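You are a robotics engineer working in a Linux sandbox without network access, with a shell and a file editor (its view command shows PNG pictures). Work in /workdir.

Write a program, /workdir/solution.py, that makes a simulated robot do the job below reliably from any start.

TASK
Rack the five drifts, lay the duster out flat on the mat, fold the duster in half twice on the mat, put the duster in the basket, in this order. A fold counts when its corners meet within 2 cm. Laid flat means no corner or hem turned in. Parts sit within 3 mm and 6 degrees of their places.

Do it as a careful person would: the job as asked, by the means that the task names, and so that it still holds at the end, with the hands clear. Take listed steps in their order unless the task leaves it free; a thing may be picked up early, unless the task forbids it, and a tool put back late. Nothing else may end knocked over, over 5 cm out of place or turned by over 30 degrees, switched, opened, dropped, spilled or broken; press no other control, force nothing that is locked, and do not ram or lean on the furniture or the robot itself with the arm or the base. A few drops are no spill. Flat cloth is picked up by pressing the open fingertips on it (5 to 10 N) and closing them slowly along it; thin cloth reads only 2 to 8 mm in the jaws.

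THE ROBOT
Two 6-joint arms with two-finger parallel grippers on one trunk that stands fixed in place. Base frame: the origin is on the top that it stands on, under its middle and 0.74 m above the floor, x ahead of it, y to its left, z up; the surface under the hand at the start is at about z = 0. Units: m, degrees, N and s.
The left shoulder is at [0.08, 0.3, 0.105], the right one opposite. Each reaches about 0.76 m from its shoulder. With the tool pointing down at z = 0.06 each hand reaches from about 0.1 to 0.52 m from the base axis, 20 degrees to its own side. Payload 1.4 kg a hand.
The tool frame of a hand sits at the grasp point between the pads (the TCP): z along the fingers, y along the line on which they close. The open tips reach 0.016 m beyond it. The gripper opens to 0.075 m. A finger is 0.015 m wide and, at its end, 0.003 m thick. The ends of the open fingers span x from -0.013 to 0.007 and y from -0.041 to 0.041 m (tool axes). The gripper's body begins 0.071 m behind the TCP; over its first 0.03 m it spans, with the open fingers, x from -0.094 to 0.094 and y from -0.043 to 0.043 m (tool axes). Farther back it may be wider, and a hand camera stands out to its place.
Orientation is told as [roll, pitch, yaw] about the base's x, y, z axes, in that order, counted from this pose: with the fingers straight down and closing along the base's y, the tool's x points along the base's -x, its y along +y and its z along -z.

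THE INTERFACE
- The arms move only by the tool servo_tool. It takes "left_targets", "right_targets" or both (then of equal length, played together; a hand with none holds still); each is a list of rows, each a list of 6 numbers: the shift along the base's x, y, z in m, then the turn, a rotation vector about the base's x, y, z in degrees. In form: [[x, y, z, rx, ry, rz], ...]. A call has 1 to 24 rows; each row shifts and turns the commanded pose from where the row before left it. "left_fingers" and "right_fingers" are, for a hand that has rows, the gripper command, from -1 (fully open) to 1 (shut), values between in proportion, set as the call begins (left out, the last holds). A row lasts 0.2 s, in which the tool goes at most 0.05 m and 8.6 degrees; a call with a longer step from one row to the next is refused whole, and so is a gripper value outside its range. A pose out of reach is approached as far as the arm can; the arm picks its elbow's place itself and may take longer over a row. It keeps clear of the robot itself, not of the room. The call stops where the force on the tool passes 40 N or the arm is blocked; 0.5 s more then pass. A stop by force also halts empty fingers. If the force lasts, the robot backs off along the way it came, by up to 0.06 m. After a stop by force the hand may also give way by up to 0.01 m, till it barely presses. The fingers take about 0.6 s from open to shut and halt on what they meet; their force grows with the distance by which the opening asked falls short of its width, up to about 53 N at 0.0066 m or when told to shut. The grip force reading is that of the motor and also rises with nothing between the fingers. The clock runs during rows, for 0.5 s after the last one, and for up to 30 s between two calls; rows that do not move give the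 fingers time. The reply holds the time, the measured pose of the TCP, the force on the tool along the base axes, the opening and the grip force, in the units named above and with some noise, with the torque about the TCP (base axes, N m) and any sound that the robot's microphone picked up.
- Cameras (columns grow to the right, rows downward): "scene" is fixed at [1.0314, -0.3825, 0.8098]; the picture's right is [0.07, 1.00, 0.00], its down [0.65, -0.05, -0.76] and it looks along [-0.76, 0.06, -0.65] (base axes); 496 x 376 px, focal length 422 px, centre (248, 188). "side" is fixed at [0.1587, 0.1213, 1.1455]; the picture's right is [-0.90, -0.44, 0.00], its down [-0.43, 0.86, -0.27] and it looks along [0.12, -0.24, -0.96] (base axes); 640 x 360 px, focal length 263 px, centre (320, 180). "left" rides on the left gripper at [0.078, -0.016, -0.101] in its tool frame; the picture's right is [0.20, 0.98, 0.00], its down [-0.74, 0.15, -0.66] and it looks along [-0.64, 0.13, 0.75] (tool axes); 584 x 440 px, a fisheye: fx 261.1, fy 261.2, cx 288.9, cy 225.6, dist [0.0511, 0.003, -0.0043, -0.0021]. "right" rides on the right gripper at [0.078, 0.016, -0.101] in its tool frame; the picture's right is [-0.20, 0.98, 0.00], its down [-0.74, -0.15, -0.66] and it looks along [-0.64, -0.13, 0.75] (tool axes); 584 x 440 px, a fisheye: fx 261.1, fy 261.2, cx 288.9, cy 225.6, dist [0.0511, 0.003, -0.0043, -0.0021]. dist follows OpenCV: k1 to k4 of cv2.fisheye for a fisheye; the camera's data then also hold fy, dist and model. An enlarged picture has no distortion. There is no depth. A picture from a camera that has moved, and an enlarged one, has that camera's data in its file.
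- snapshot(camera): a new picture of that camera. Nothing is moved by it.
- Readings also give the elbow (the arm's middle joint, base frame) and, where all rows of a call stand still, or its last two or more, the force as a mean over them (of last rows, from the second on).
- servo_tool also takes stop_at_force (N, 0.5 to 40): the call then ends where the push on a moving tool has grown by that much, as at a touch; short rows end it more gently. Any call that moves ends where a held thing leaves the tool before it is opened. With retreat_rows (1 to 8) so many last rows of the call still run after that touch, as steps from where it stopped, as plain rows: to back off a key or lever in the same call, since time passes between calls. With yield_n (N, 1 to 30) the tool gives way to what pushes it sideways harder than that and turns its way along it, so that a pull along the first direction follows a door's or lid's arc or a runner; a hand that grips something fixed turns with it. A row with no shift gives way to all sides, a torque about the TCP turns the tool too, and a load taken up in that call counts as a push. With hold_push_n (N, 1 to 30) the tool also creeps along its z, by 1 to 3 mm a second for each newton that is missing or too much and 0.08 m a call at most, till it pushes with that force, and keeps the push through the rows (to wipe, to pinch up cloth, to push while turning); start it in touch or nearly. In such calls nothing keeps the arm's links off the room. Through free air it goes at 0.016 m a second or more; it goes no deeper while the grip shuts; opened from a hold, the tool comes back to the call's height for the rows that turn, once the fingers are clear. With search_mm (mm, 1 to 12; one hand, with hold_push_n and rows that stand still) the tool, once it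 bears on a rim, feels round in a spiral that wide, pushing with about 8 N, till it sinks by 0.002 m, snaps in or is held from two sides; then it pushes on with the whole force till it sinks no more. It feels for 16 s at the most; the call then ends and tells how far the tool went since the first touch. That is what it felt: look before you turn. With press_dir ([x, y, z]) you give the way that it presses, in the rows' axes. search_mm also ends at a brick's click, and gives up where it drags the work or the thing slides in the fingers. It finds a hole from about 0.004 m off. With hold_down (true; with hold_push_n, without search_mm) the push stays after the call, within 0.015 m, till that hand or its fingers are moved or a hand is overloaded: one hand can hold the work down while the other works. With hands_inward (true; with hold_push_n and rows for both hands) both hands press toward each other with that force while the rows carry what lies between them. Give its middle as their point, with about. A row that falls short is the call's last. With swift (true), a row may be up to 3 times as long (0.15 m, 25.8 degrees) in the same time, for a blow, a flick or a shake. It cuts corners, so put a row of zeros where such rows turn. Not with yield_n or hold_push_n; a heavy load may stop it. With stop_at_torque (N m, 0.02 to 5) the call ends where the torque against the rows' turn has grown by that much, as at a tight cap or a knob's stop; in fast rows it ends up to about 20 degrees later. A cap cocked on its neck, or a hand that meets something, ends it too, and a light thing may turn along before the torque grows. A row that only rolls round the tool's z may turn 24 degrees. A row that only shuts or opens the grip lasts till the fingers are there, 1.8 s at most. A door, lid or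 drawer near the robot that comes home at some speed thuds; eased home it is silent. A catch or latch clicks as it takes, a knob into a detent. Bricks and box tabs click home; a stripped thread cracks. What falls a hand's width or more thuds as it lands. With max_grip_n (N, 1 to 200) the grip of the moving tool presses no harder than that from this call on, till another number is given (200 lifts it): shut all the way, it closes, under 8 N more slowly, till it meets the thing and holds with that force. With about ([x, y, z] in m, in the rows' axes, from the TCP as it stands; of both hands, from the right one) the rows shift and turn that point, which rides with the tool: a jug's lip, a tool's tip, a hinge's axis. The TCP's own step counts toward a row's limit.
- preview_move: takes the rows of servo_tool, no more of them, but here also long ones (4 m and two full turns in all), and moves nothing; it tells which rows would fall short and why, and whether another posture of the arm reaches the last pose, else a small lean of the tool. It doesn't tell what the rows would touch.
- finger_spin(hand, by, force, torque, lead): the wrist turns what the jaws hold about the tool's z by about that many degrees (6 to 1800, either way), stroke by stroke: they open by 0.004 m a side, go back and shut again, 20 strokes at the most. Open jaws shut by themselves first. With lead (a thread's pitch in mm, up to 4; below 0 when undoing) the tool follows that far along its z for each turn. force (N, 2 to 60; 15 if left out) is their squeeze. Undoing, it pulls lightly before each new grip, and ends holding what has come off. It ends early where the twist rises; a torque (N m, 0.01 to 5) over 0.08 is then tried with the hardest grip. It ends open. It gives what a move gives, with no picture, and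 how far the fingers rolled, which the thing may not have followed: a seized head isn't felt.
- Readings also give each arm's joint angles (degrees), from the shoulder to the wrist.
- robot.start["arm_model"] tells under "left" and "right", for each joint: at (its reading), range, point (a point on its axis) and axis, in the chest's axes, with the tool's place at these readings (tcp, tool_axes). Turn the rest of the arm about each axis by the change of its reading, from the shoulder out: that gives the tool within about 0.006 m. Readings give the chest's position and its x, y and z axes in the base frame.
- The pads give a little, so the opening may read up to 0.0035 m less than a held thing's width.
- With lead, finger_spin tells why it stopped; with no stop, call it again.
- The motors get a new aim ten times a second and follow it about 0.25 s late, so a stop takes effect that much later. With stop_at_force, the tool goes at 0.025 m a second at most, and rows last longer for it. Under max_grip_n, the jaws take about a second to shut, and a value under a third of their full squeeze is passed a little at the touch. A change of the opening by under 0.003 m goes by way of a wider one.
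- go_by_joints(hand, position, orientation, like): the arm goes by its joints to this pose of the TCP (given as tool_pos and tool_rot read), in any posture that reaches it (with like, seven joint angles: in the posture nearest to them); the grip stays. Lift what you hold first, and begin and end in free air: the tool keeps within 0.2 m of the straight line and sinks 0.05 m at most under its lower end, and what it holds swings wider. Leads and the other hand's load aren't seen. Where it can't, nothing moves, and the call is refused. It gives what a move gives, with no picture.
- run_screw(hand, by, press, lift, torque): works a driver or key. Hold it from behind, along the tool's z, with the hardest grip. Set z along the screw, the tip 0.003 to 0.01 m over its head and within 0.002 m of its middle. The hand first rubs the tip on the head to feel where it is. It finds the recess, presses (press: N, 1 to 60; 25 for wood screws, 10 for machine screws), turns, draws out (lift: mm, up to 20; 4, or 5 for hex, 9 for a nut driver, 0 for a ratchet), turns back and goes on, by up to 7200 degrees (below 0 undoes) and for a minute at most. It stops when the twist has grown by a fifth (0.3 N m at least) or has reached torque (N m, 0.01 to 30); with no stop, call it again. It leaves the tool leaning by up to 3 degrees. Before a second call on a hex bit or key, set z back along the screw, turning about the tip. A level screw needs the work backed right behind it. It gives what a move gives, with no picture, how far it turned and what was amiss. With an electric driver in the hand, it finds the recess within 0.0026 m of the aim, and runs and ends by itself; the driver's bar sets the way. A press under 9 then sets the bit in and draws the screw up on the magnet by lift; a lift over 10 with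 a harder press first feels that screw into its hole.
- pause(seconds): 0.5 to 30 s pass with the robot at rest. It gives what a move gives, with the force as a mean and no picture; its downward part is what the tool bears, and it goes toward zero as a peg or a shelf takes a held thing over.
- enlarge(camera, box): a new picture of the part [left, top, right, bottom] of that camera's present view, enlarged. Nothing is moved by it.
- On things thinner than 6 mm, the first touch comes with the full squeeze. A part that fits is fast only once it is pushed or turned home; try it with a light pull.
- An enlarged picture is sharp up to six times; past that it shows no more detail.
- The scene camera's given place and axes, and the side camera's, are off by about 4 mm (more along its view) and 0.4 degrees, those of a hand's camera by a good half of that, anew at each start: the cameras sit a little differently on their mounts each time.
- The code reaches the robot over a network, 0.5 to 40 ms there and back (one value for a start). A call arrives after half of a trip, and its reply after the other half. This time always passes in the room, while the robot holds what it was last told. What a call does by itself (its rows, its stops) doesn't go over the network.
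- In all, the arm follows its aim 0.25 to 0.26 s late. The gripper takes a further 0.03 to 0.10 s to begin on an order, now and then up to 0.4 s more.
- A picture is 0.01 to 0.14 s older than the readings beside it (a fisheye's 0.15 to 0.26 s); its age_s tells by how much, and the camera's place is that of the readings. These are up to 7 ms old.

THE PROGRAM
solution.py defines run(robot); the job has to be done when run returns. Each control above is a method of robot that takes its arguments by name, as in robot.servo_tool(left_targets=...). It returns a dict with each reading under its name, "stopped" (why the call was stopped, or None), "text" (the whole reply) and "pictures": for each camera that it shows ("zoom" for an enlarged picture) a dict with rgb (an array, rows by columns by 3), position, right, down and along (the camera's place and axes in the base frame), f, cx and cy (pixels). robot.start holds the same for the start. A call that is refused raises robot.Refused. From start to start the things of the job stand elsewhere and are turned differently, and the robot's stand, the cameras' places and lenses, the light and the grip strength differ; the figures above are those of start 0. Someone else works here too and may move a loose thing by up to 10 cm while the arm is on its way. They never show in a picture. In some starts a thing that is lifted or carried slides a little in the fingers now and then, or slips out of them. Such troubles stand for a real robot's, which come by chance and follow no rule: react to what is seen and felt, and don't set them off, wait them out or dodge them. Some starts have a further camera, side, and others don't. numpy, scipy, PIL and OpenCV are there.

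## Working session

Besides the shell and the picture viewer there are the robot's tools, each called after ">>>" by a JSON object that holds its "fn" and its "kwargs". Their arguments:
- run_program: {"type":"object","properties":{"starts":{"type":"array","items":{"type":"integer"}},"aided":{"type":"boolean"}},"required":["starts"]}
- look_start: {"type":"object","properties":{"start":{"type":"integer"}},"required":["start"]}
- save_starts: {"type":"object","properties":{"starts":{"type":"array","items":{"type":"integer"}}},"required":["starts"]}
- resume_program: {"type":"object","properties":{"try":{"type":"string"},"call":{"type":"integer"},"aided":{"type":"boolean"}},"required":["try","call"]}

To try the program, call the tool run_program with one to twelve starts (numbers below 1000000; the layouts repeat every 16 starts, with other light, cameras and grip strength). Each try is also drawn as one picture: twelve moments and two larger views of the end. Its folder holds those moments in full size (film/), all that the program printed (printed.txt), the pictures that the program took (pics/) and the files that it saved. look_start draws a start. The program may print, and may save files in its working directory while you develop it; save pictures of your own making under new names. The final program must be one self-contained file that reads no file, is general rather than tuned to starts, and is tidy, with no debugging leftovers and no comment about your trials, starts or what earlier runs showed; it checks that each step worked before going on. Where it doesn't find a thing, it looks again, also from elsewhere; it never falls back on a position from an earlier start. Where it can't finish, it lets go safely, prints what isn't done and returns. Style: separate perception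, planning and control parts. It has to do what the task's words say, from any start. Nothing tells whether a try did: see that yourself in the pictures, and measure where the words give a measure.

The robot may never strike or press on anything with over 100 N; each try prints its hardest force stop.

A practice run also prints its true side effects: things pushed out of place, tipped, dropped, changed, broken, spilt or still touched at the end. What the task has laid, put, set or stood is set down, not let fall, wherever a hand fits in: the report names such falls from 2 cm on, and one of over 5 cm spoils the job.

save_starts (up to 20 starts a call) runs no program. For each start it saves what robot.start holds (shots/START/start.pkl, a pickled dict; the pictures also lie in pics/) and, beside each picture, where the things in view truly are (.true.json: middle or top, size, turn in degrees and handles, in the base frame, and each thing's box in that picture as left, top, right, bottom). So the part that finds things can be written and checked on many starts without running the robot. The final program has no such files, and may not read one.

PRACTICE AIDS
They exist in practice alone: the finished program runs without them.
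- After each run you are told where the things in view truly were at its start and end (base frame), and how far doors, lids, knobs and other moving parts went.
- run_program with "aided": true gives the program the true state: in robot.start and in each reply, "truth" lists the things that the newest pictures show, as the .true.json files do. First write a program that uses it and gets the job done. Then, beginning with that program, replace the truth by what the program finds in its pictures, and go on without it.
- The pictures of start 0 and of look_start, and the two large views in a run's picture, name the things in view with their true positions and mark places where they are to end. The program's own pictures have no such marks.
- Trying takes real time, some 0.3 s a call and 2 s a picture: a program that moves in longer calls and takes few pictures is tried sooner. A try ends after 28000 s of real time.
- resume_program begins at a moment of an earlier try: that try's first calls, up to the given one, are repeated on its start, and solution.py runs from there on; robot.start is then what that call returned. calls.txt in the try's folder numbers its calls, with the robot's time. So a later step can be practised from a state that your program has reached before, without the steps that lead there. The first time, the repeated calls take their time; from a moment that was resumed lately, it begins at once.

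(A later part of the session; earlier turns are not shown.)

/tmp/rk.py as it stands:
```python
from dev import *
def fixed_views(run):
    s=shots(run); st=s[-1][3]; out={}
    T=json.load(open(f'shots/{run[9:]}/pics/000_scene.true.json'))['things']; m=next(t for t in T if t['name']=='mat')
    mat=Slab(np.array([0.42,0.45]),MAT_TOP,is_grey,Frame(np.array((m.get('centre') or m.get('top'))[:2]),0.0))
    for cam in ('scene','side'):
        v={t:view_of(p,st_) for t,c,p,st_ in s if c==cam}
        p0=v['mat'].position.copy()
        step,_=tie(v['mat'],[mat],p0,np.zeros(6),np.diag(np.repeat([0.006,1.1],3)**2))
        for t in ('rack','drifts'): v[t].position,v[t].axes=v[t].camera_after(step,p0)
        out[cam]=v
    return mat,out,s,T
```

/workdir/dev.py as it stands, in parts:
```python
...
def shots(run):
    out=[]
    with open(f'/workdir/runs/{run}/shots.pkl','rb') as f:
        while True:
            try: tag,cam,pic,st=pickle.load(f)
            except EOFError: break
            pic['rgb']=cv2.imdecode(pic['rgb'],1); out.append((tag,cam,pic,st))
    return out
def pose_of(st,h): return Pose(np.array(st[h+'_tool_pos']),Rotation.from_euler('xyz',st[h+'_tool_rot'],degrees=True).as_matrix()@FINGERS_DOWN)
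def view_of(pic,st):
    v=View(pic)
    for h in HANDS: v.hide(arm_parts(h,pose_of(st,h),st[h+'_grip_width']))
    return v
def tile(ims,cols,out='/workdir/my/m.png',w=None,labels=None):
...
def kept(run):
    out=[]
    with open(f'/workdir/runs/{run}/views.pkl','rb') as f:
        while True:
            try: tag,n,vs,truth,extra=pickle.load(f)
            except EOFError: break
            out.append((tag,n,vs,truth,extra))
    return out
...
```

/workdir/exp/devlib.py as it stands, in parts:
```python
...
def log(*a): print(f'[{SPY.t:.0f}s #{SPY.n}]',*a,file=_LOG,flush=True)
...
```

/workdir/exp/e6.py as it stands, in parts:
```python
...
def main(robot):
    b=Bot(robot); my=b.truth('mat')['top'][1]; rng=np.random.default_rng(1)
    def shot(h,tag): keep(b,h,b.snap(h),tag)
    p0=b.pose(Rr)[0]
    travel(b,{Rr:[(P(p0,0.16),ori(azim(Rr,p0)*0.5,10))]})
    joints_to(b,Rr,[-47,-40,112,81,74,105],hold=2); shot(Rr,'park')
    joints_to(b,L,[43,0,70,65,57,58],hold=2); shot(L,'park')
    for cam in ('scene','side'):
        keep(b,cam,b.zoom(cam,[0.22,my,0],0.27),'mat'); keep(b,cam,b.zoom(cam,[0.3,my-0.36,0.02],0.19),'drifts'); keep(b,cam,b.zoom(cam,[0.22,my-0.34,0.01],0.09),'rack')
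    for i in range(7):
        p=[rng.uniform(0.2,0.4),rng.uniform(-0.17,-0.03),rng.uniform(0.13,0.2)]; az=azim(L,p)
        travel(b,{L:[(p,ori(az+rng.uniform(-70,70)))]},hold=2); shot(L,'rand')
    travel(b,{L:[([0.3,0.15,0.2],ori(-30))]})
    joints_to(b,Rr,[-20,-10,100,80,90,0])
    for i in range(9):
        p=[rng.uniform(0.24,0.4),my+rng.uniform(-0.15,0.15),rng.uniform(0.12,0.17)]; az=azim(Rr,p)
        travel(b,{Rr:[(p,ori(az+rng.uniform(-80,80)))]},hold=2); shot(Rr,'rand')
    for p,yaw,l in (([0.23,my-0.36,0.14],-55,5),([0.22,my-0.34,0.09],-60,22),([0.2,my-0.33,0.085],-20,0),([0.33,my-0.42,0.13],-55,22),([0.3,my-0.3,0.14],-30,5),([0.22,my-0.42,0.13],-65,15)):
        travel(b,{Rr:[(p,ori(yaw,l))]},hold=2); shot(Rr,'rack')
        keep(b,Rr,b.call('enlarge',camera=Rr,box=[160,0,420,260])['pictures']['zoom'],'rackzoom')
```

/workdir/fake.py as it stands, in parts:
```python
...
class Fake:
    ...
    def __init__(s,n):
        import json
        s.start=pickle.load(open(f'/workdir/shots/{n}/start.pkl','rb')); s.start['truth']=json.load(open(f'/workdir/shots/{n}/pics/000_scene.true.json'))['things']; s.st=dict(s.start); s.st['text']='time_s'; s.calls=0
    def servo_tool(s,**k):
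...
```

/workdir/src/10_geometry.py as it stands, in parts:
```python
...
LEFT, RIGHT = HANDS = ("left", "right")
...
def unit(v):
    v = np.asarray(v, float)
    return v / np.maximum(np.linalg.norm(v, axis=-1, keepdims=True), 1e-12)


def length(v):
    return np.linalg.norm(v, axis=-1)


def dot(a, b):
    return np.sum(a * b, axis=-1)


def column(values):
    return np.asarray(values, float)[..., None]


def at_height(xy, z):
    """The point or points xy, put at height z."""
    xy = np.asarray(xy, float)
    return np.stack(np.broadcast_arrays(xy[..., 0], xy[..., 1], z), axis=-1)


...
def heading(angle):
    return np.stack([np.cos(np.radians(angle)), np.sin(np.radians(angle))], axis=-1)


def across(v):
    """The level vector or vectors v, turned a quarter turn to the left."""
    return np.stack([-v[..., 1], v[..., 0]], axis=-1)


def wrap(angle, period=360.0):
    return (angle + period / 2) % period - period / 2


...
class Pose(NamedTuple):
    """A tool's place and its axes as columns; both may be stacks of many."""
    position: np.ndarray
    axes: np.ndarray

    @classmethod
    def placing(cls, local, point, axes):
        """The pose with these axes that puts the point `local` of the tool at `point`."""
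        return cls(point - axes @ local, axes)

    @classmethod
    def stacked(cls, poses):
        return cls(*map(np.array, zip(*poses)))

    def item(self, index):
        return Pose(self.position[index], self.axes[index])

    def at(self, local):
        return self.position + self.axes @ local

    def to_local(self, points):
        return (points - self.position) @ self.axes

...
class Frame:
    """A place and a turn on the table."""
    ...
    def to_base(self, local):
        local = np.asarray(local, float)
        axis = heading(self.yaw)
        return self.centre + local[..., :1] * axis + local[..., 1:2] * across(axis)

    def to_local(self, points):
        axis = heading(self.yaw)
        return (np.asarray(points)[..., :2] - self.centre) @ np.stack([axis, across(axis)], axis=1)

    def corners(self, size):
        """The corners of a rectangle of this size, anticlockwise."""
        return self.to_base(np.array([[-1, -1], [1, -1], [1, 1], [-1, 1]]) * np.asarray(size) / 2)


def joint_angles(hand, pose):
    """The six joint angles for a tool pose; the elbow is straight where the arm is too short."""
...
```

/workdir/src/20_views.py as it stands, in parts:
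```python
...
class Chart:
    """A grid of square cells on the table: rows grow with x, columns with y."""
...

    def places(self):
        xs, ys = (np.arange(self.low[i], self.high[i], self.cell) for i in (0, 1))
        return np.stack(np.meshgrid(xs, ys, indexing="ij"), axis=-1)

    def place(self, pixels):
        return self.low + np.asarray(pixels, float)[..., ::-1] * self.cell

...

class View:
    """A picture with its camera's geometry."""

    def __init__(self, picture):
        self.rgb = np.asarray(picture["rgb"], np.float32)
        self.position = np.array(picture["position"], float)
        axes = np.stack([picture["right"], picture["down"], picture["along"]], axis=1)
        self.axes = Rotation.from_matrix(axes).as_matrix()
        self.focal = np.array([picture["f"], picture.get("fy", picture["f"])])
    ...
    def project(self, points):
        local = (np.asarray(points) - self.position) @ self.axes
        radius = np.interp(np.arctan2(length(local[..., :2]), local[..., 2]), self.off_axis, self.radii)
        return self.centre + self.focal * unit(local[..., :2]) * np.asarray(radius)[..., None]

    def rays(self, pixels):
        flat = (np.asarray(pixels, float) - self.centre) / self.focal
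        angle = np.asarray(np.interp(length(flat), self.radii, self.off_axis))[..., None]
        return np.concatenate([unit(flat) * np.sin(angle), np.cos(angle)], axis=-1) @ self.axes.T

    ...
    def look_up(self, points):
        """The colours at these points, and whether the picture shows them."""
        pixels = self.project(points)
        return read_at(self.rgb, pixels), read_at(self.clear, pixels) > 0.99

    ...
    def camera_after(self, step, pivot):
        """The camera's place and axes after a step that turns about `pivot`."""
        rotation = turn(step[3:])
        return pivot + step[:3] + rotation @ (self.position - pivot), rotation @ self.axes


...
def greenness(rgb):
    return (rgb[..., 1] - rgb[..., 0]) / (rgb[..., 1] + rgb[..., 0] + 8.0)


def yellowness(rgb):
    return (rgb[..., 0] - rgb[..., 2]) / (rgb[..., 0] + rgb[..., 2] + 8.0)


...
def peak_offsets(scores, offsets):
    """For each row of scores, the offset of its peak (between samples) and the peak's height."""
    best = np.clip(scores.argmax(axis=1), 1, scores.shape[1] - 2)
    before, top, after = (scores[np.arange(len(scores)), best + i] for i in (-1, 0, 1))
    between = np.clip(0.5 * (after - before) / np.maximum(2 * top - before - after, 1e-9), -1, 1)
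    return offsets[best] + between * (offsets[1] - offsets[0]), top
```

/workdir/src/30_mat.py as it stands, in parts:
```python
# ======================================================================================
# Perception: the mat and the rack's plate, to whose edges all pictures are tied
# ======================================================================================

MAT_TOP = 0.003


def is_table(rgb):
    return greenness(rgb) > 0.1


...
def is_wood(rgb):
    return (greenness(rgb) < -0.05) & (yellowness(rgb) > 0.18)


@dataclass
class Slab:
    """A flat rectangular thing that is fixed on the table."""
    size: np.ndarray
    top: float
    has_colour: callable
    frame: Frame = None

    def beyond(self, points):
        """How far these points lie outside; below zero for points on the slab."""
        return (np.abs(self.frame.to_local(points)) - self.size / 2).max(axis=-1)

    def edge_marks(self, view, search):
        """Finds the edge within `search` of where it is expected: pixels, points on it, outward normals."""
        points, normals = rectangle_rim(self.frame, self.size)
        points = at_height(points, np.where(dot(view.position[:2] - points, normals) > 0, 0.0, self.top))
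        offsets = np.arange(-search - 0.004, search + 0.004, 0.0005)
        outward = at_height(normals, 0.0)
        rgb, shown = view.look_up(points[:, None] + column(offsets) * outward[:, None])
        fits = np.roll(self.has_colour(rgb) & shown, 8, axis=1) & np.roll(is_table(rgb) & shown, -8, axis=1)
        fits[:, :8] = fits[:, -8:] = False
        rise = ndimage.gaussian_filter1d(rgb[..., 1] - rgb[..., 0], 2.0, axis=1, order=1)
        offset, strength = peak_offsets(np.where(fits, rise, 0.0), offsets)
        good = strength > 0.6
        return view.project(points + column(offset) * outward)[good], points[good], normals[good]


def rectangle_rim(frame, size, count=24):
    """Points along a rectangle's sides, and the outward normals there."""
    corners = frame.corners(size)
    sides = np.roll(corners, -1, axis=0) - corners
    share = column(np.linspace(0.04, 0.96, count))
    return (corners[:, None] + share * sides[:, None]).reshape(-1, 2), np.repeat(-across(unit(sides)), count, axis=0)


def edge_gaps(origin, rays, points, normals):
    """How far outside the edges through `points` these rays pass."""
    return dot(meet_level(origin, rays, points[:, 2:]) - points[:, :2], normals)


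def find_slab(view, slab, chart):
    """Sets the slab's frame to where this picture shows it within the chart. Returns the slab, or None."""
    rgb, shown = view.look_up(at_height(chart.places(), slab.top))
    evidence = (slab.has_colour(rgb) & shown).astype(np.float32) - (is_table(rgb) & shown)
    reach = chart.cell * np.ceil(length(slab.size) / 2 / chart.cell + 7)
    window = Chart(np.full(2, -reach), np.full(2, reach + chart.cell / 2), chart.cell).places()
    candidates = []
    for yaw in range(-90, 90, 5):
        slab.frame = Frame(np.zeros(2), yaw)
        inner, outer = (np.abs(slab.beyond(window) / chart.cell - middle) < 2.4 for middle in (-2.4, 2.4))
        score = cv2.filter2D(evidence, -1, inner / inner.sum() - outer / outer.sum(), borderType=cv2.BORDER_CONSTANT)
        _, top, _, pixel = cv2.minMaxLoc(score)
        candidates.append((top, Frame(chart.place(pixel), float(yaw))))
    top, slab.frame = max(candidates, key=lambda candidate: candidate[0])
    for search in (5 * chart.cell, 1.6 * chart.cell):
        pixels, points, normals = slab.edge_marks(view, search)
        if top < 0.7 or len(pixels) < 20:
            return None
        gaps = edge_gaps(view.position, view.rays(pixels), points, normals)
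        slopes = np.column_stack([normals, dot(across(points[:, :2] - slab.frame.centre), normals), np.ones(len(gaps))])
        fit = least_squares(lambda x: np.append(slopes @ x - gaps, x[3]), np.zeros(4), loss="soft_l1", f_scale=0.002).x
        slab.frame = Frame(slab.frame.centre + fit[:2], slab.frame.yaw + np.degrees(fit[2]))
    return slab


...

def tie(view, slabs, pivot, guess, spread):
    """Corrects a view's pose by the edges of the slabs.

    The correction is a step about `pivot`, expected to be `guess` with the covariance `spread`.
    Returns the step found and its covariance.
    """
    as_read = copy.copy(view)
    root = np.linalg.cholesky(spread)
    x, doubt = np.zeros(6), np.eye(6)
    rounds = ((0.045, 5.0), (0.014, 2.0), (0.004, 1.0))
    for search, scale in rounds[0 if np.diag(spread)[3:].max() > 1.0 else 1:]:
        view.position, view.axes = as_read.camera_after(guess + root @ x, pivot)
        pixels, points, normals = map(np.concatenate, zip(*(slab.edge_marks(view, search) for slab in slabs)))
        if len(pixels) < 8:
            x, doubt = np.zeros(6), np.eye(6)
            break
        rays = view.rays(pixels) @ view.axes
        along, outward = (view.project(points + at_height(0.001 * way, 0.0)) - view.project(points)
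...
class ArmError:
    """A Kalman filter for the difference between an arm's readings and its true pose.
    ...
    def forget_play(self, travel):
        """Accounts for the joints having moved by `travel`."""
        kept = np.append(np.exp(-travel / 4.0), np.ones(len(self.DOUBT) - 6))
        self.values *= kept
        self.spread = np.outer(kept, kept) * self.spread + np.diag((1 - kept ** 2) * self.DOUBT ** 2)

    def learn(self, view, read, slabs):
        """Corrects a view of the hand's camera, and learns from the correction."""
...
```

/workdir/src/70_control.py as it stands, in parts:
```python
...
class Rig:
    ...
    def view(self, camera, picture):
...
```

View /workdir/my/m.png

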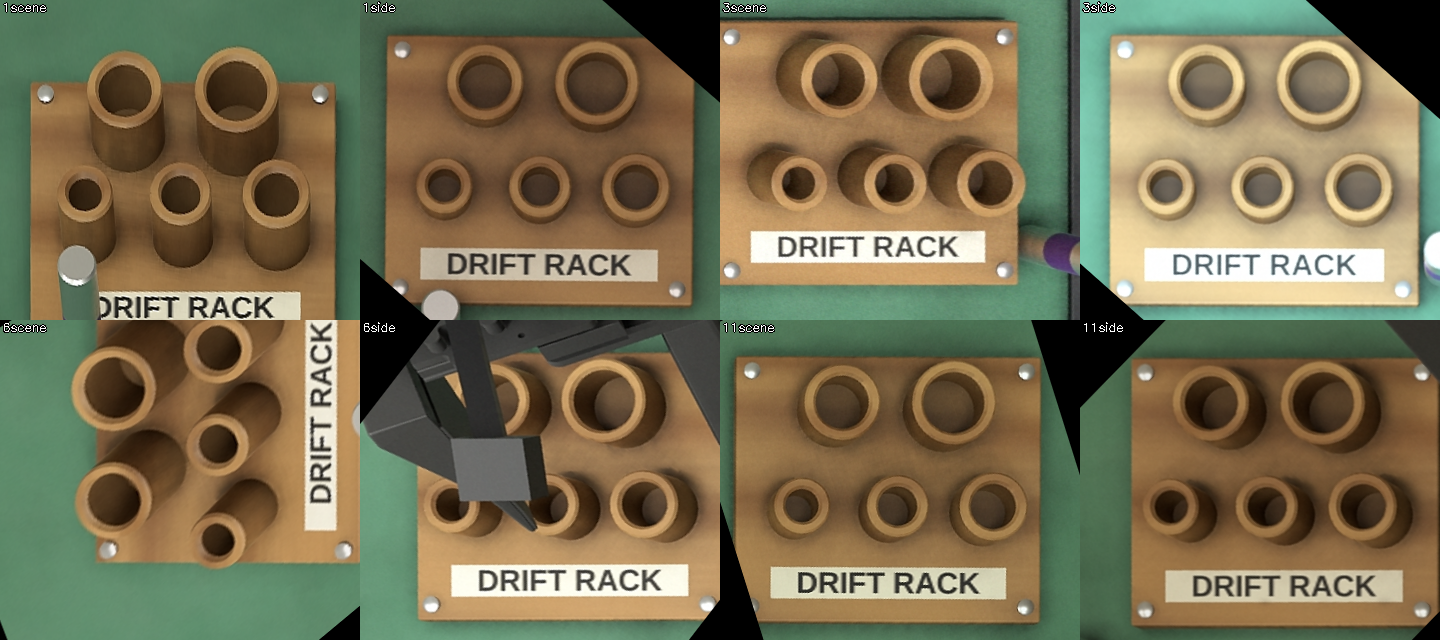

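```bash
cd /workdir; python3 - <<E
exec(open('/tmp/rk.py').read())
views=[]
for run in ['009_start1','009_start3','009_start6','009_start11']:
    mat,V,s,T=fixed_views(run)
    for cam in ('scene','side'):
        v=V[cam]['rack']; rack=Slab(np.array([0.1355,0.154]),0.008,is_wood,Frame(mat.frame.centre+[-0.005,-0.337],0.0)); views.append((v,rack))
C=np.array([[.013,-.0475],[.013,0],[.013,.0475],[-.039,-.028],[-.039,.028]]); D=np.array([16,19,22,26,30])/1000
ang=heading(np.arange(0,360,10.))
def circ(v,c,r,z,sign,search):
    for it in range(3):
        off=np.arange(-search,search,0.0001); P=c+(r+off)[None,:,None]*ang[:,None]
        rgb,sh=v.look_up(at_height(P,z)); g=sign*ndimage.gaussian_filter1d(np.log(rgb.sum(-1)+10),3,axis=1,order=1)
        o,st=peak_offsets(g,off); ok=sh.all(1)
        if ok.sum()<25: return None
        f=least_squares(lambda x:(ang@x[:2]+x[2]-o)[ok]*1000,np.zeros(3),loss='cauchy',f_scale=0.3).x; c=c+f[:2]; r+=f[2]; search=max(search/2,0.0015)
    return c,r
rows=[]
for v,rack in views:
    sl=(v.position[:2]-rack.frame.centre)/(v.position[2]-0.03)
    # screws
    sc=[]
    for p in rack.frame.corners([0.119,0.1375]):
        ch=Chart(p-0.008,p+0.008,0.0002); rgb,sh=v.look_up(at_height(ch.places(),0.009)); m=(np.abs(yellowness(rgb))<0.15)&(np.abs(greenness(rgb))<0.06)&(length(ch.places()-p)<0.007)
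        sc.append(rack.frame.to_local(ch.places()[m].mean(0)) if m.any() and sh.all() else [np.nan]*2)
    sc=np.array(sc); o=np.nanmedian(sc-Frame(np.zeros(2),0).corners([0.119,0.1375]),0)
    R=[circ(v,rack.frame.to_base(c+o),d/2+0.001,0.031,1,0.004) for c,d in zip(C,D)]
    print(sl.round(2),'screw off',(o*1000).round(1),'span',np.round(1000*(sc[2]-sc[0]),1),[(np.round(1000*(rack.frame.to_local(r[0])-c-o),1).tolist(),round(1000*float(r[1]-d/2),1)) if r else None for r,c,d in zip(R,C,D)])
    px,pts,nr=rack.edge_marks(v,0.005); g=edge_gaps(v.position,v.rays(px),pts,nr)-nr@o
    print('    edges',[round(1000*float(np.median(g[dot(nr,heading(a))>0.9])),1) for a in (0,90,180,270)])
s=shots('009_start3'); ims=[p['rgb'] for t,c,p,st in s if t=='rackzoom']; print(ims[0].shape); tile(ims[1:5],2,w=700)
E
```

```text
[1.33 0.07] screw off [0.  1.5] span [120.8 140.3] [([2.6, 1.1], 0.8), ([-0.2, 1.0], 0.7), ([-0.3, 1.9], 0.7), ([1.4, 2.5], 1.7), ([-0.5, 1.8], 0.2)]
    edges [-0.7, 1.1, -0.2, 0.8]
[ 0.24 -0.02] screw off [0.  1.4] span [120.2 140.1] [([0.4, -0.4], 0.2), ([0.3, -0.0], 0.2), ([0.3, 0.4], 0.2), ([0.5, 0.1], 0.2), ([0.6, -0.1], 0.2)]
    edges [-0.5, 1.1, 0.1, 0.9]
[-0.18 -0.86] screw off [ 0.4 -0.1] span [120.2 140.6] [([-1.2, -3.1], 0.5), ([0.2, -1.8], -1.1), ([-1.9, -3.3], 1.5), ([-1.3, -3.7], 1.4), ([-0.6, -2.9], 0.2)]
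    edges [0.0, 1.0, 0.1, 0.3]
[0.22 0.06] screw off [0.2 0.4] span [120.6 140.8] [([0.5, -0.0], 0.3), ([0.5, 0.6], 0.2), ([0.5, 1.2], 0.2), ([0.4, 0.5], 0.3), ([0.4, 0.6], 0.3)]
    edges [0.2, 3.2, 0.6, 1.3]
[1.03 0.99] screw off [ 1.2 -0.6] span [120.7 140.4] [([-0.5, -0.7], -0.3), ([-2.2, -1.3], -1.5), ([-2.8, -0.1], 0.1), ([0.1, -0.0], 0.7), ([0.8, 0.5], 0.7)]
    edges [-1.4, 1.8, 0.7, -1.0]
[0.17 0.67] screw off [ 0.5 -0.2] span [nan nan] [None, ([-0.1, 0.0], 2.7), ([-0.3, 2.4], -0.9), ([-0.1, 4.4], 1.4), ([-0.7, 4.4], 1.4)]
    edges [-0.7, -1.3, -1.0, -0.8]
[ 0.22 -0.28] screw off [-0.6  2.4] span [120.1 140. ] [([0.8, -3.2], 0.3), ([0.8, -3.0], 0.2), ([0.8, -2.9], 0.2), ([1.4, -3.1], 0.5), ([1.2, -3.4], 0.3)]
    edges [0.2, -0.4, -0.6, 1.4]
[0.27 0.53] screw off [ 0.2 -0.4] span [nan nan] [([0.4, 4.5], 0.1), ([0.4, 4.8], 0.1), ([-0.1, 3.9], 1.2), ([0.6, 4.9], 0.1), ([0.6, 4.8], 0.1)]
    edges [-0.7, -1.0, 0.2, -0.7]
(584, 584, 3)
```

View /workdir/my/m.png

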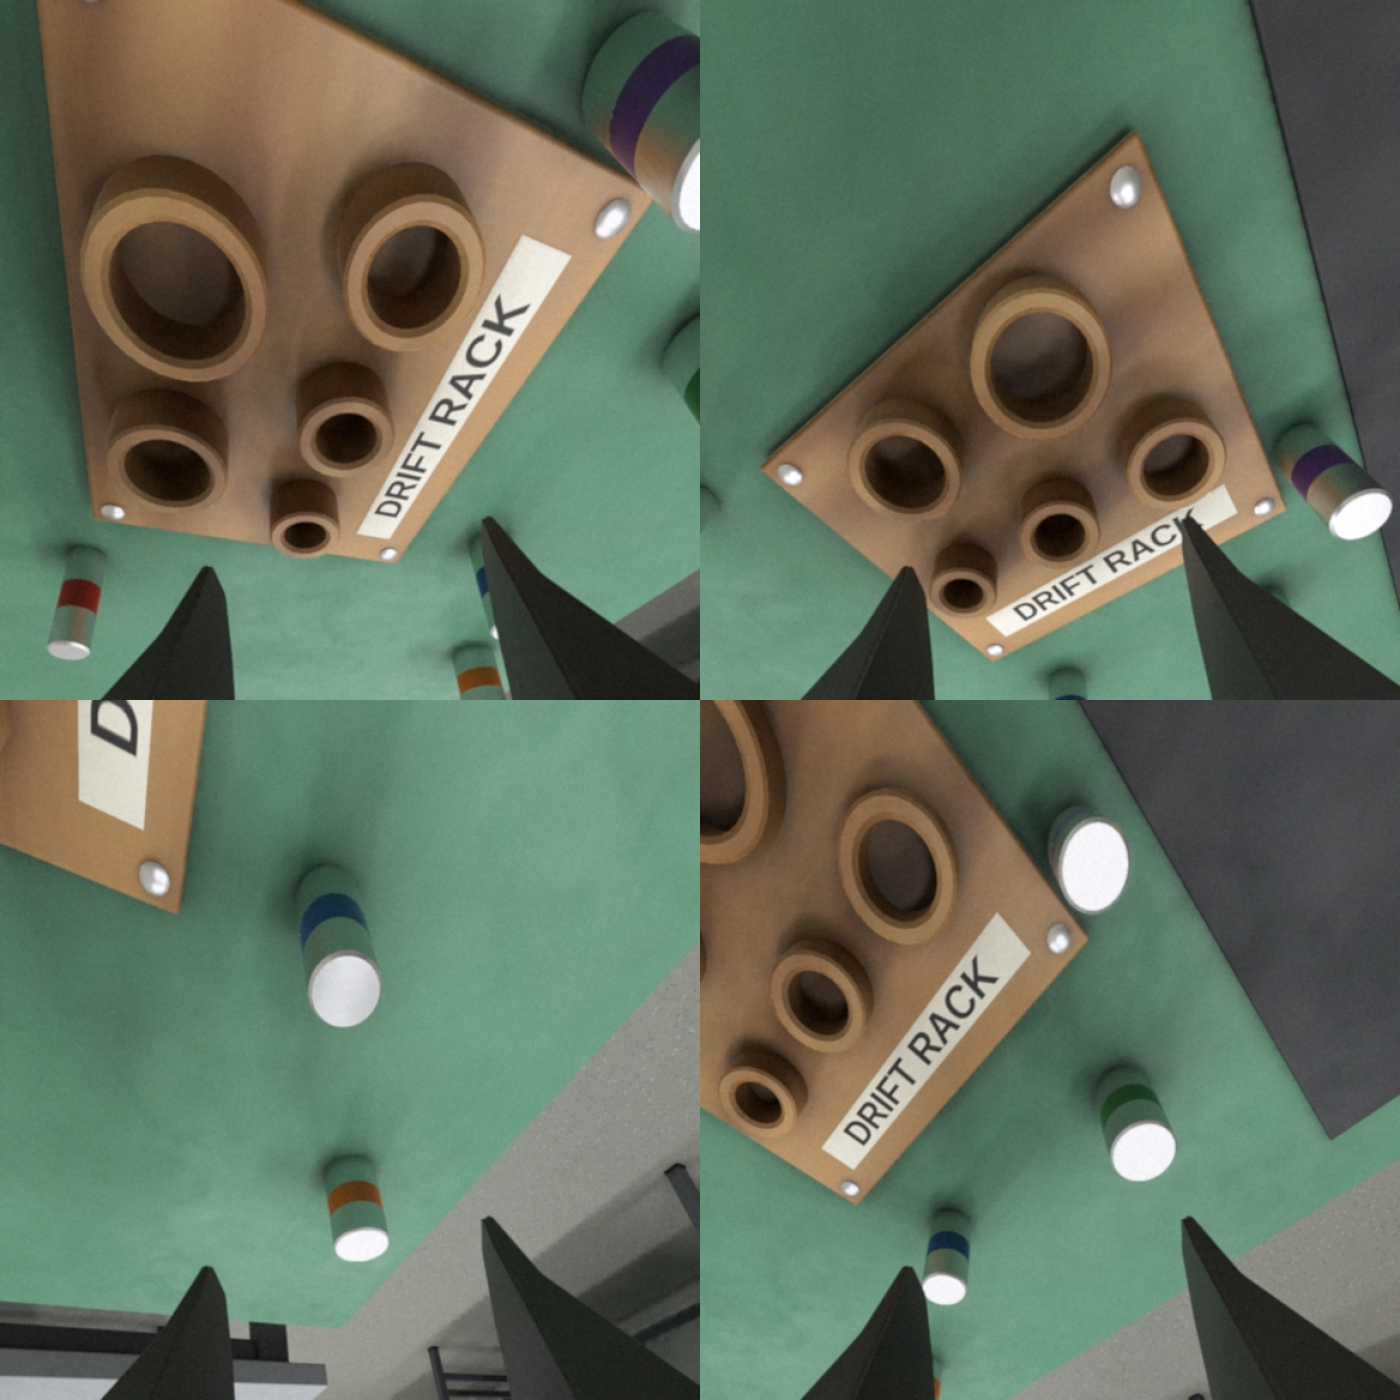

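```bash
cd /workdir; cat > /tmp/rk2.py <<E
exec(open('/tmp/rk.py').read())
views=[]
for run in ['009_start1','009_start3','009_start6','009_start11']:
    mat,V,s,T=fixed_views(run); rack=Slab(np.array([0.1355,0.155]),0.008,is_wood,Frame(mat.frame.centre+[-0.005,-0.337],0.0))
    for cam in ('scene','side'):
        v=V[cam]['rack']; tie(v,[rack],v.position,np.zeros(6),np.diag(np.repeat([0.002,0.1],3)**2)); views.append((v,rack,np.repeat([0.003,0.2],3),v.position))
    E=ArmError(RIGHT); last=None
    for t,c,p,st in s:
        if c!='right': continue
        v=view_of(p,st); P=pose_of(st,RIGHT); a=joint_angles(RIGHT,P)
        if last is not None: E.forget_play(np.abs(a-last))
        last=a; E.learn(v,P,[mat,rack])
        if t=='rackzoom' and len(rack.edge_marks(v,0.003)[0])>40: views.append((v,rack,np.repeat([0.003,1.0],3),P.position))
print(len(views))
D=np.array([16,19,22,26,30])/1000; ang=heading(np.arange(0,360,10.))
G=np.array([.1355,.155,.008,.022,.0012,0.0,*np.array([[.0112,-.0475],[.0112,0],[.0112,.0475],[-.0408,-.028],[-.0408,.028]]).ravel()])
def model(G,rack,v):
    rack.size=G[:2]; rack.top=G[2]
    C=rack.frame.to_base(G[6:].reshape(5,2))
    return at_height((C[:,None]+(D/2+G[4])[:,None,None]*ang).reshape(-1,2),G[3]),np.tile(ang,(5,1))
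for it,search in enumerate((0.003,0.0015,0.001)):
    obs=[]
    for v,rack,sp,piv in views:
        P,N=model(G,rack,v); off=np.arange(-search,search,0.0001)
        rgb,sh=v.look_up(P[:,None]+column(off)*at_height(N,0)[:,None]); g=ndimage.gaussian_filter1d(np.log(rgb.sum(-1)+10),3,axis=1,order=1)
        o,st=peak_offsets(g,off); to=v.position-P; ok=sh.all(1)&(dot(to[:,:2],N)<0.8*to[:,2])
        r1=unit(P+column(o)*at_height(N,0)-v.position)@v.axes
        px,pts,nr=rack.edge_marks(v,0.003); obs.append((r1,ok,v.rays(px)@v.axes,pts[:,2]>0,nr))
    def res(x,split=False):
        G=x[:16]; out=[];A=[];B=[]
        for (v,rack,sp,piv),(r1,ok,r2,up,nr),d in zip(views,obs,x[16:].reshape(-1,6)):
            pos,ax=v.camera_after(d*sp,piv); P,N=model(G,rack,v)
            a=edge_gaps(pos,r1@ax.T,P,N)[ok]*1000; b=edge_gaps(pos,r2@ax.T,at_height(rack.frame.centre+nr*G[:2]/2,up*G[2]),nr)*1000
            out+=[a/0.2,b/0.5,d]; A.append(a);B.append(b)
        return (A,B) if split else np.concatenate(out+[[G[5]]])
    x=least_squares(res,np.append(G,np.zeros(6*len(views))),loss='cauchy',x_scale=np.append(np.full(16,1e-3),np.ones(6*len(views))),max_nfev=12).x; G=x[:16]
    A,B=res(x,True); print((G*1000).round(2),np.median(np.abs(np.concatenate(A))),np.median(np.abs(np.concatenate(B))))
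    for (v,rack,sp,piv),d in zip(views,x[16:].reshape(-1,6)): v.position,v.axes=v.camera_after(d*sp,piv)
up=np.concatenate([o[3] for o in obs]); B=np.concatenate(B); print(np.percentile(B[up],[10,50,90]),np.percentile(B[~up],[10,50,90]))
E
time python3 - < /tmp/rk2.py
```

```text
28
[135.79 155.7    7.41  23.77   0.17   0.    11.97 -48.06  12.01  -0.1   11.98  48.02 -40.1  -28.16 -40.13  27.96] 0.11115310831359707 0.1369594075705527
[133.55 153.36   6.96  23.43  -0.02  -0.    11.91 -47.28  11.9    0.06  11.87  47.39 -39.35 -27.55 -39.35  27.69] 0.06414800634785538 0.09178981439045275
[133.41 153.21   6.96  23.42  -0.03  -0.    11.91 -47.23  11.9    0.06  11.87  47.34 -39.3  -27.52 -39.3   27.66] 0.06234311702632575 0.08889731714767368
[-0.1196  0.0212  0.5658] [-0.851  -0.0819  0.1792]
real	0m19.085s
user	0m22.772s
sys	0m0.339s
```

```bash
cd /workdir
python3 - <<'E'
import re
s=open('src/30_mat.py').read()
old=s[s.index('def find_slab'):s.index('def tie(')]
new='''def rough_frame(view, slab, chart):
    """Where within the chart this picture shows a rectangle like the slab on the table, or None."""
    rgb, shown = view.look_up(at_height(chart.places(), slab.top))
    evidence = (slab.has_colour(rgb) & shown).astype(np.float32) - (is_table(rgb) & shown)
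    window = Chart.around(np.zeros(2), length(slab.size) / 2 + 6 * chart.cell, chart.cell).places()
    candidates = []
    for yaw in range(-90, 90, 5):
        beyond = type(slab)(Frame(np.zeros(2), yaw)).beyond(window) / chart.cell
        inner, outer = np.abs(beyond + 2.4) < 2.4, np.abs(beyond - 2.4) < 2.4
        _, top, _, pixel = cv2.minMaxLoc(mean_over(evidence, inner) - mean_over(evidence, outer))
        candidates.append((top, Frame(chart.place(pixel), float(yaw))))
    top, frame = max(candidates, key=lambda candidate: candidate[0])
    return frame if top > 0.7 else None


def find_slab(kind, view, chart):
    """The slab of this kind as the picture shows it within the chart, or None."""
    frame = rough_frame(view, kind(None), chart)
    if frame is None:
        return None
    slabs = [kind(Frame(frame.centre, wrap(frame.yaw + quarter, kind.period))) for quarter in range(0, kind.period, 90)]
    support = [slab.fit_to(view, 5 * chart.cell) for slab in slabs]
    return slabs[np.argmax(support)] if max(support) >= 20 else None


'''
s=s.replace(old,new)
old=s[s.index('@dataclass\nclass Slab'):s.index('    def beyond')]
s=s.replace(old,'''class Slab:
    """A flat rectangular thing that is fixed on the table. Each kind has its size, top and colour."""

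    def __init__(self, frame):
        self.frame = frame

''')
s=s.replace('''        return view.project(points + column(offset) * outward)[good], points[good], normals[good]

''','''        return view.project(points + column(offset) * outward)[good], points[good], normals[good]

    def fit_to(self, view, search):
        """Moves the frame onto the edges that the picture shows. Returns how many marks then agree."""
        for reach in (search, search / 2, FINE_SEARCH, FINE_SEARCH):
            pixels, points, normals = self.edge_marks(view, reach)
            if len(pixels) < 10:
                return 0
            gaps = edge_gaps(view.position, view.rays(pixels), points, normals)
            slopes = np.column_stack([normals, dot(across(points[:, :2] - self.frame.centre), normals), np.ones(len(gaps))])
            fit = least_squares(lambda x: np.append(slopes @ x - gaps, x[3]), np.zeros(4), loss="soft_l1", f_scale=reach / 8)
            self.frame = Frame(self.frame.centre + fit.x[:2], self.frame.yaw + np.degrees(fit.x[2]))
        return np.sum(np.abs(fit.fun) < self.size.max() / 150)


class Mat(Slab):
    size, top, period = np.array([0.42, 0.45]), MAT_TOP, 180
    has_colour = staticmethod(is_grey)


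class Rack(Slab):
    """A wooden plate with a tube for each drift."""
    size, top, period = np.array([0.136, 0.156]), 0.0078, 360
    has_colour = staticmethod(is_wood)
    SOCKETS = np.array([[0.012, -0.048], [0.012, 0.0], [0.012, 0.048], [-0.04, -0.028], [-0.04, 0.028]])
    BORES = DRIFT_WIDTHS / 2 + 0.0003
    BORE_TOP, LIP, WALL = 0.024, 0.026, 0.005

    def __init__(self, frame):
        super().__init__(frame)
        self.filled = np.zeros(len(self.SOCKETS), bool)

    def socket(self, index):
        return self.frame.to_base(self.SOCKETS[index])

    def edge_marks(self, view, search):
        marks = super().edge_marks(view, search)
        if search > FINE_SEARCH or self.filled.all():
            return marks
        return tuple(map(np.concatenate, zip(marks, self.bore_marks(view))))

    def bore_marks(self, view):
        """Marks like those of the edge, where the dark bores of the empty tubes meet their bright lips."""
        empty = np.repeat(np.flatnonzero(~self.filled), 20)
        normals = heading(18.0 * np.arange(len(empty)))
        points = at_height(self.socket(empty) + column(self.BORES[empty]) * normals, self.BORE_TOP)
        offsets, outward = np.arange(-0.004, 0.004, 0.0002), at_height(normals, 0.0)
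        rgb, shown = view.look_up(points[:, None] + column(offsets) * outward[:, None])
        rise = ndimage.gaussian_filter1d(np.log(rgb[..., 0] + 5.0), 2.5, axis=1, order=1)
        offset, strength = peak_offsets(rise * is_wood(rgb), offsets)
        sight = view.position - points
        good = (strength > 0.03) & shown.all(axis=1) & (dot(sight, outward) < 0.8 * sight[:, 2])
        return view.project(points + column(offset) * outward)[good], points[good], normals[good]

''',1)
s=s.replace("MAT_TOP = 0.003\n","MAT_TOP = 0.003\nDRIFT_WIDTHS = np.array([0.016, 0.019, 0.022, 0.026, 0.03])\nFINE_SEARCH = 0.004\n").replace("(0.004, 1.0))","(FINE_SEARCH, 1.0))")
s=s.replace("the mat and the rack's plate, to whose","the mat and the rack, to whose")
open('src/30_mat.py','w').write(s)
s=open('src/20_views.py').read()
s=s.replace('''    def places(self):''','''    @classmethod
    def around(cls, centre, reach, cell):
        """A square chart with a cell right at its centre."""
        reach = cell * np.ceil(reach / cell)
        return cls(centre - reach, centre + reach + cell / 2, cell)

    def places(self):''')
s=s.replace('''class View:''','''def mean_over(image, window):
    """At each cell, the mean of the image over the window put there."""
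    return cv2.filter2D(image.astype(np.float32), -1, window / window.sum(), borderType=cv2.BORDER_CONSTANT)


class View:''')
open('src/20_views.py','w').write(s)
E
python3 - <<E
from dev import *
ims=[]
for run in ['009_start1','009_start6']:
  s=shots(run)
  for t,c,p,st in s:
    if c=='side' and t=='drifts' or (c,t)==('scene','mat'): pass
for n in (0,6,8,12,3,11):
  st=pickle.load(open(f'shots/{n}/start.pkl','rb'))
  for cam in ('scene','side'):
    v=View(st['pictures'][cam]); t=time.time(); m=find_slab(Mat,v,Chart(np.array([-0.15, -0.85]), np.array([0.6, 0.45]), 0.005))
    if m: tie(v,[m],v.position,np.zeros(6),np.diag(np.repeat([0.006,0.5],3)**2))
    r=find_slab(Rack,v,Chart(np.array([0.0,-0.95]),np.array([0.5,-0.3]),0.003)); print(n,cam,m and m.frame,r and r.frame,round(time.time()-t,2))
K=[k for k in kept('015_start31') if k[0]=='state']
print(K[0][3].keys())
E
```

```text
0 scene Frame(centre=array([ 0.2282, -0.2929]), yaw=np.float64(-0.5345979507136043)) Frame(centre=array([ 0.2194, -0.6296]), yaw=np.float64(-0.4970523711806495)) 0.52
0 side Frame(centre=array([ 0.2183, -0.3036]), yaw=np.float64(-0.040999304830715774)) Frame(centre=array([ 0.2108, -0.6404]), yaw=np.float64(-0.4359472291228361)) 0.51
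6 scene Frame(centre=array([ 0.2148, -0.203 ]), yaw=np.float64(-0.21568526069400024)) Frame(centre=array([ 0.2062, -0.5431]), yaw=np.float64(-0.35709124543357157)) 0.51
6 side Frame(centre=array([ 0.2184, -0.2008]), yaw=np.float64(-0.168495493649854)) Frame(centre=array([ 0.2121, -0.5383]), yaw=np.float64(-0.10377762890202243)) 0.51
8 scene Frame(centre=array([ 0.2188, -0.3039]), yaw=np.float64(0.22498225295931903)) Frame(centre=array([ 0.2138, -0.6404]), yaw=np.float64(0.2829410130289021)) 0.51
8 side Frame(centre=array([ 0.2182, -0.3021]), yaw=np.float64(0.0355824439246706)) Frame(centre=array([ 0.2137, -0.6389]), yaw=np.float64(0.152297767194355)) 0.52
12 scene Frame(centre=array([ 0.2174, -0.2099]), yaw=np.float64(-0.12050211894972065)) Frame(centre=array([ 0.2095, -0.5507]), yaw=np.float64(0.13982667559920856)) 0.48
12 side Frame(centre=array([ 0.2192, -0.2035]), yaw=np.float64(0.045601180000441194)) Frame(centre=array([ 0.2153, -0.5392]), yaw=np.float64(0.15962027107761156)) 0.49
3 scene Frame(centre=array([ 0.223 , -0.3026]), yaw=np.float64(0.06194697488685324)) Frame(centre=array([ 0.2182, -0.64  ]), yaw=np.float64(0.1752537645576889)) 0.48
3 side None Frame(centre=array([ 0.2116, -0.6307]), yaw=np.float64(-0.023075129143027548)) 0.45
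11 scene Frame(centre=array([ 0.2236, -0.3076]), yaw=np.float64(0.19300767174126654)) Frame(centre=array([ 0.2187, -0.6444]), yaw=np.float64(0.30010717622579136)) 0.47
11 side Frame(centre=array([ 0.2189, -0.3002]), yaw=np.float64(0.0682383315385683)) Frame(centre=array([ 0.2141, -0.6374]), yaw=np.float64(-0.2677064349033313)) 0.45
dict_keys(['red bearing drift', 'purple bearing drift', 'blue bearing drift', 'green bearing drift', 'orange bearing drift', 'duster', 'mat', 'cloth basket', 'basket', 'clipboard'])
```

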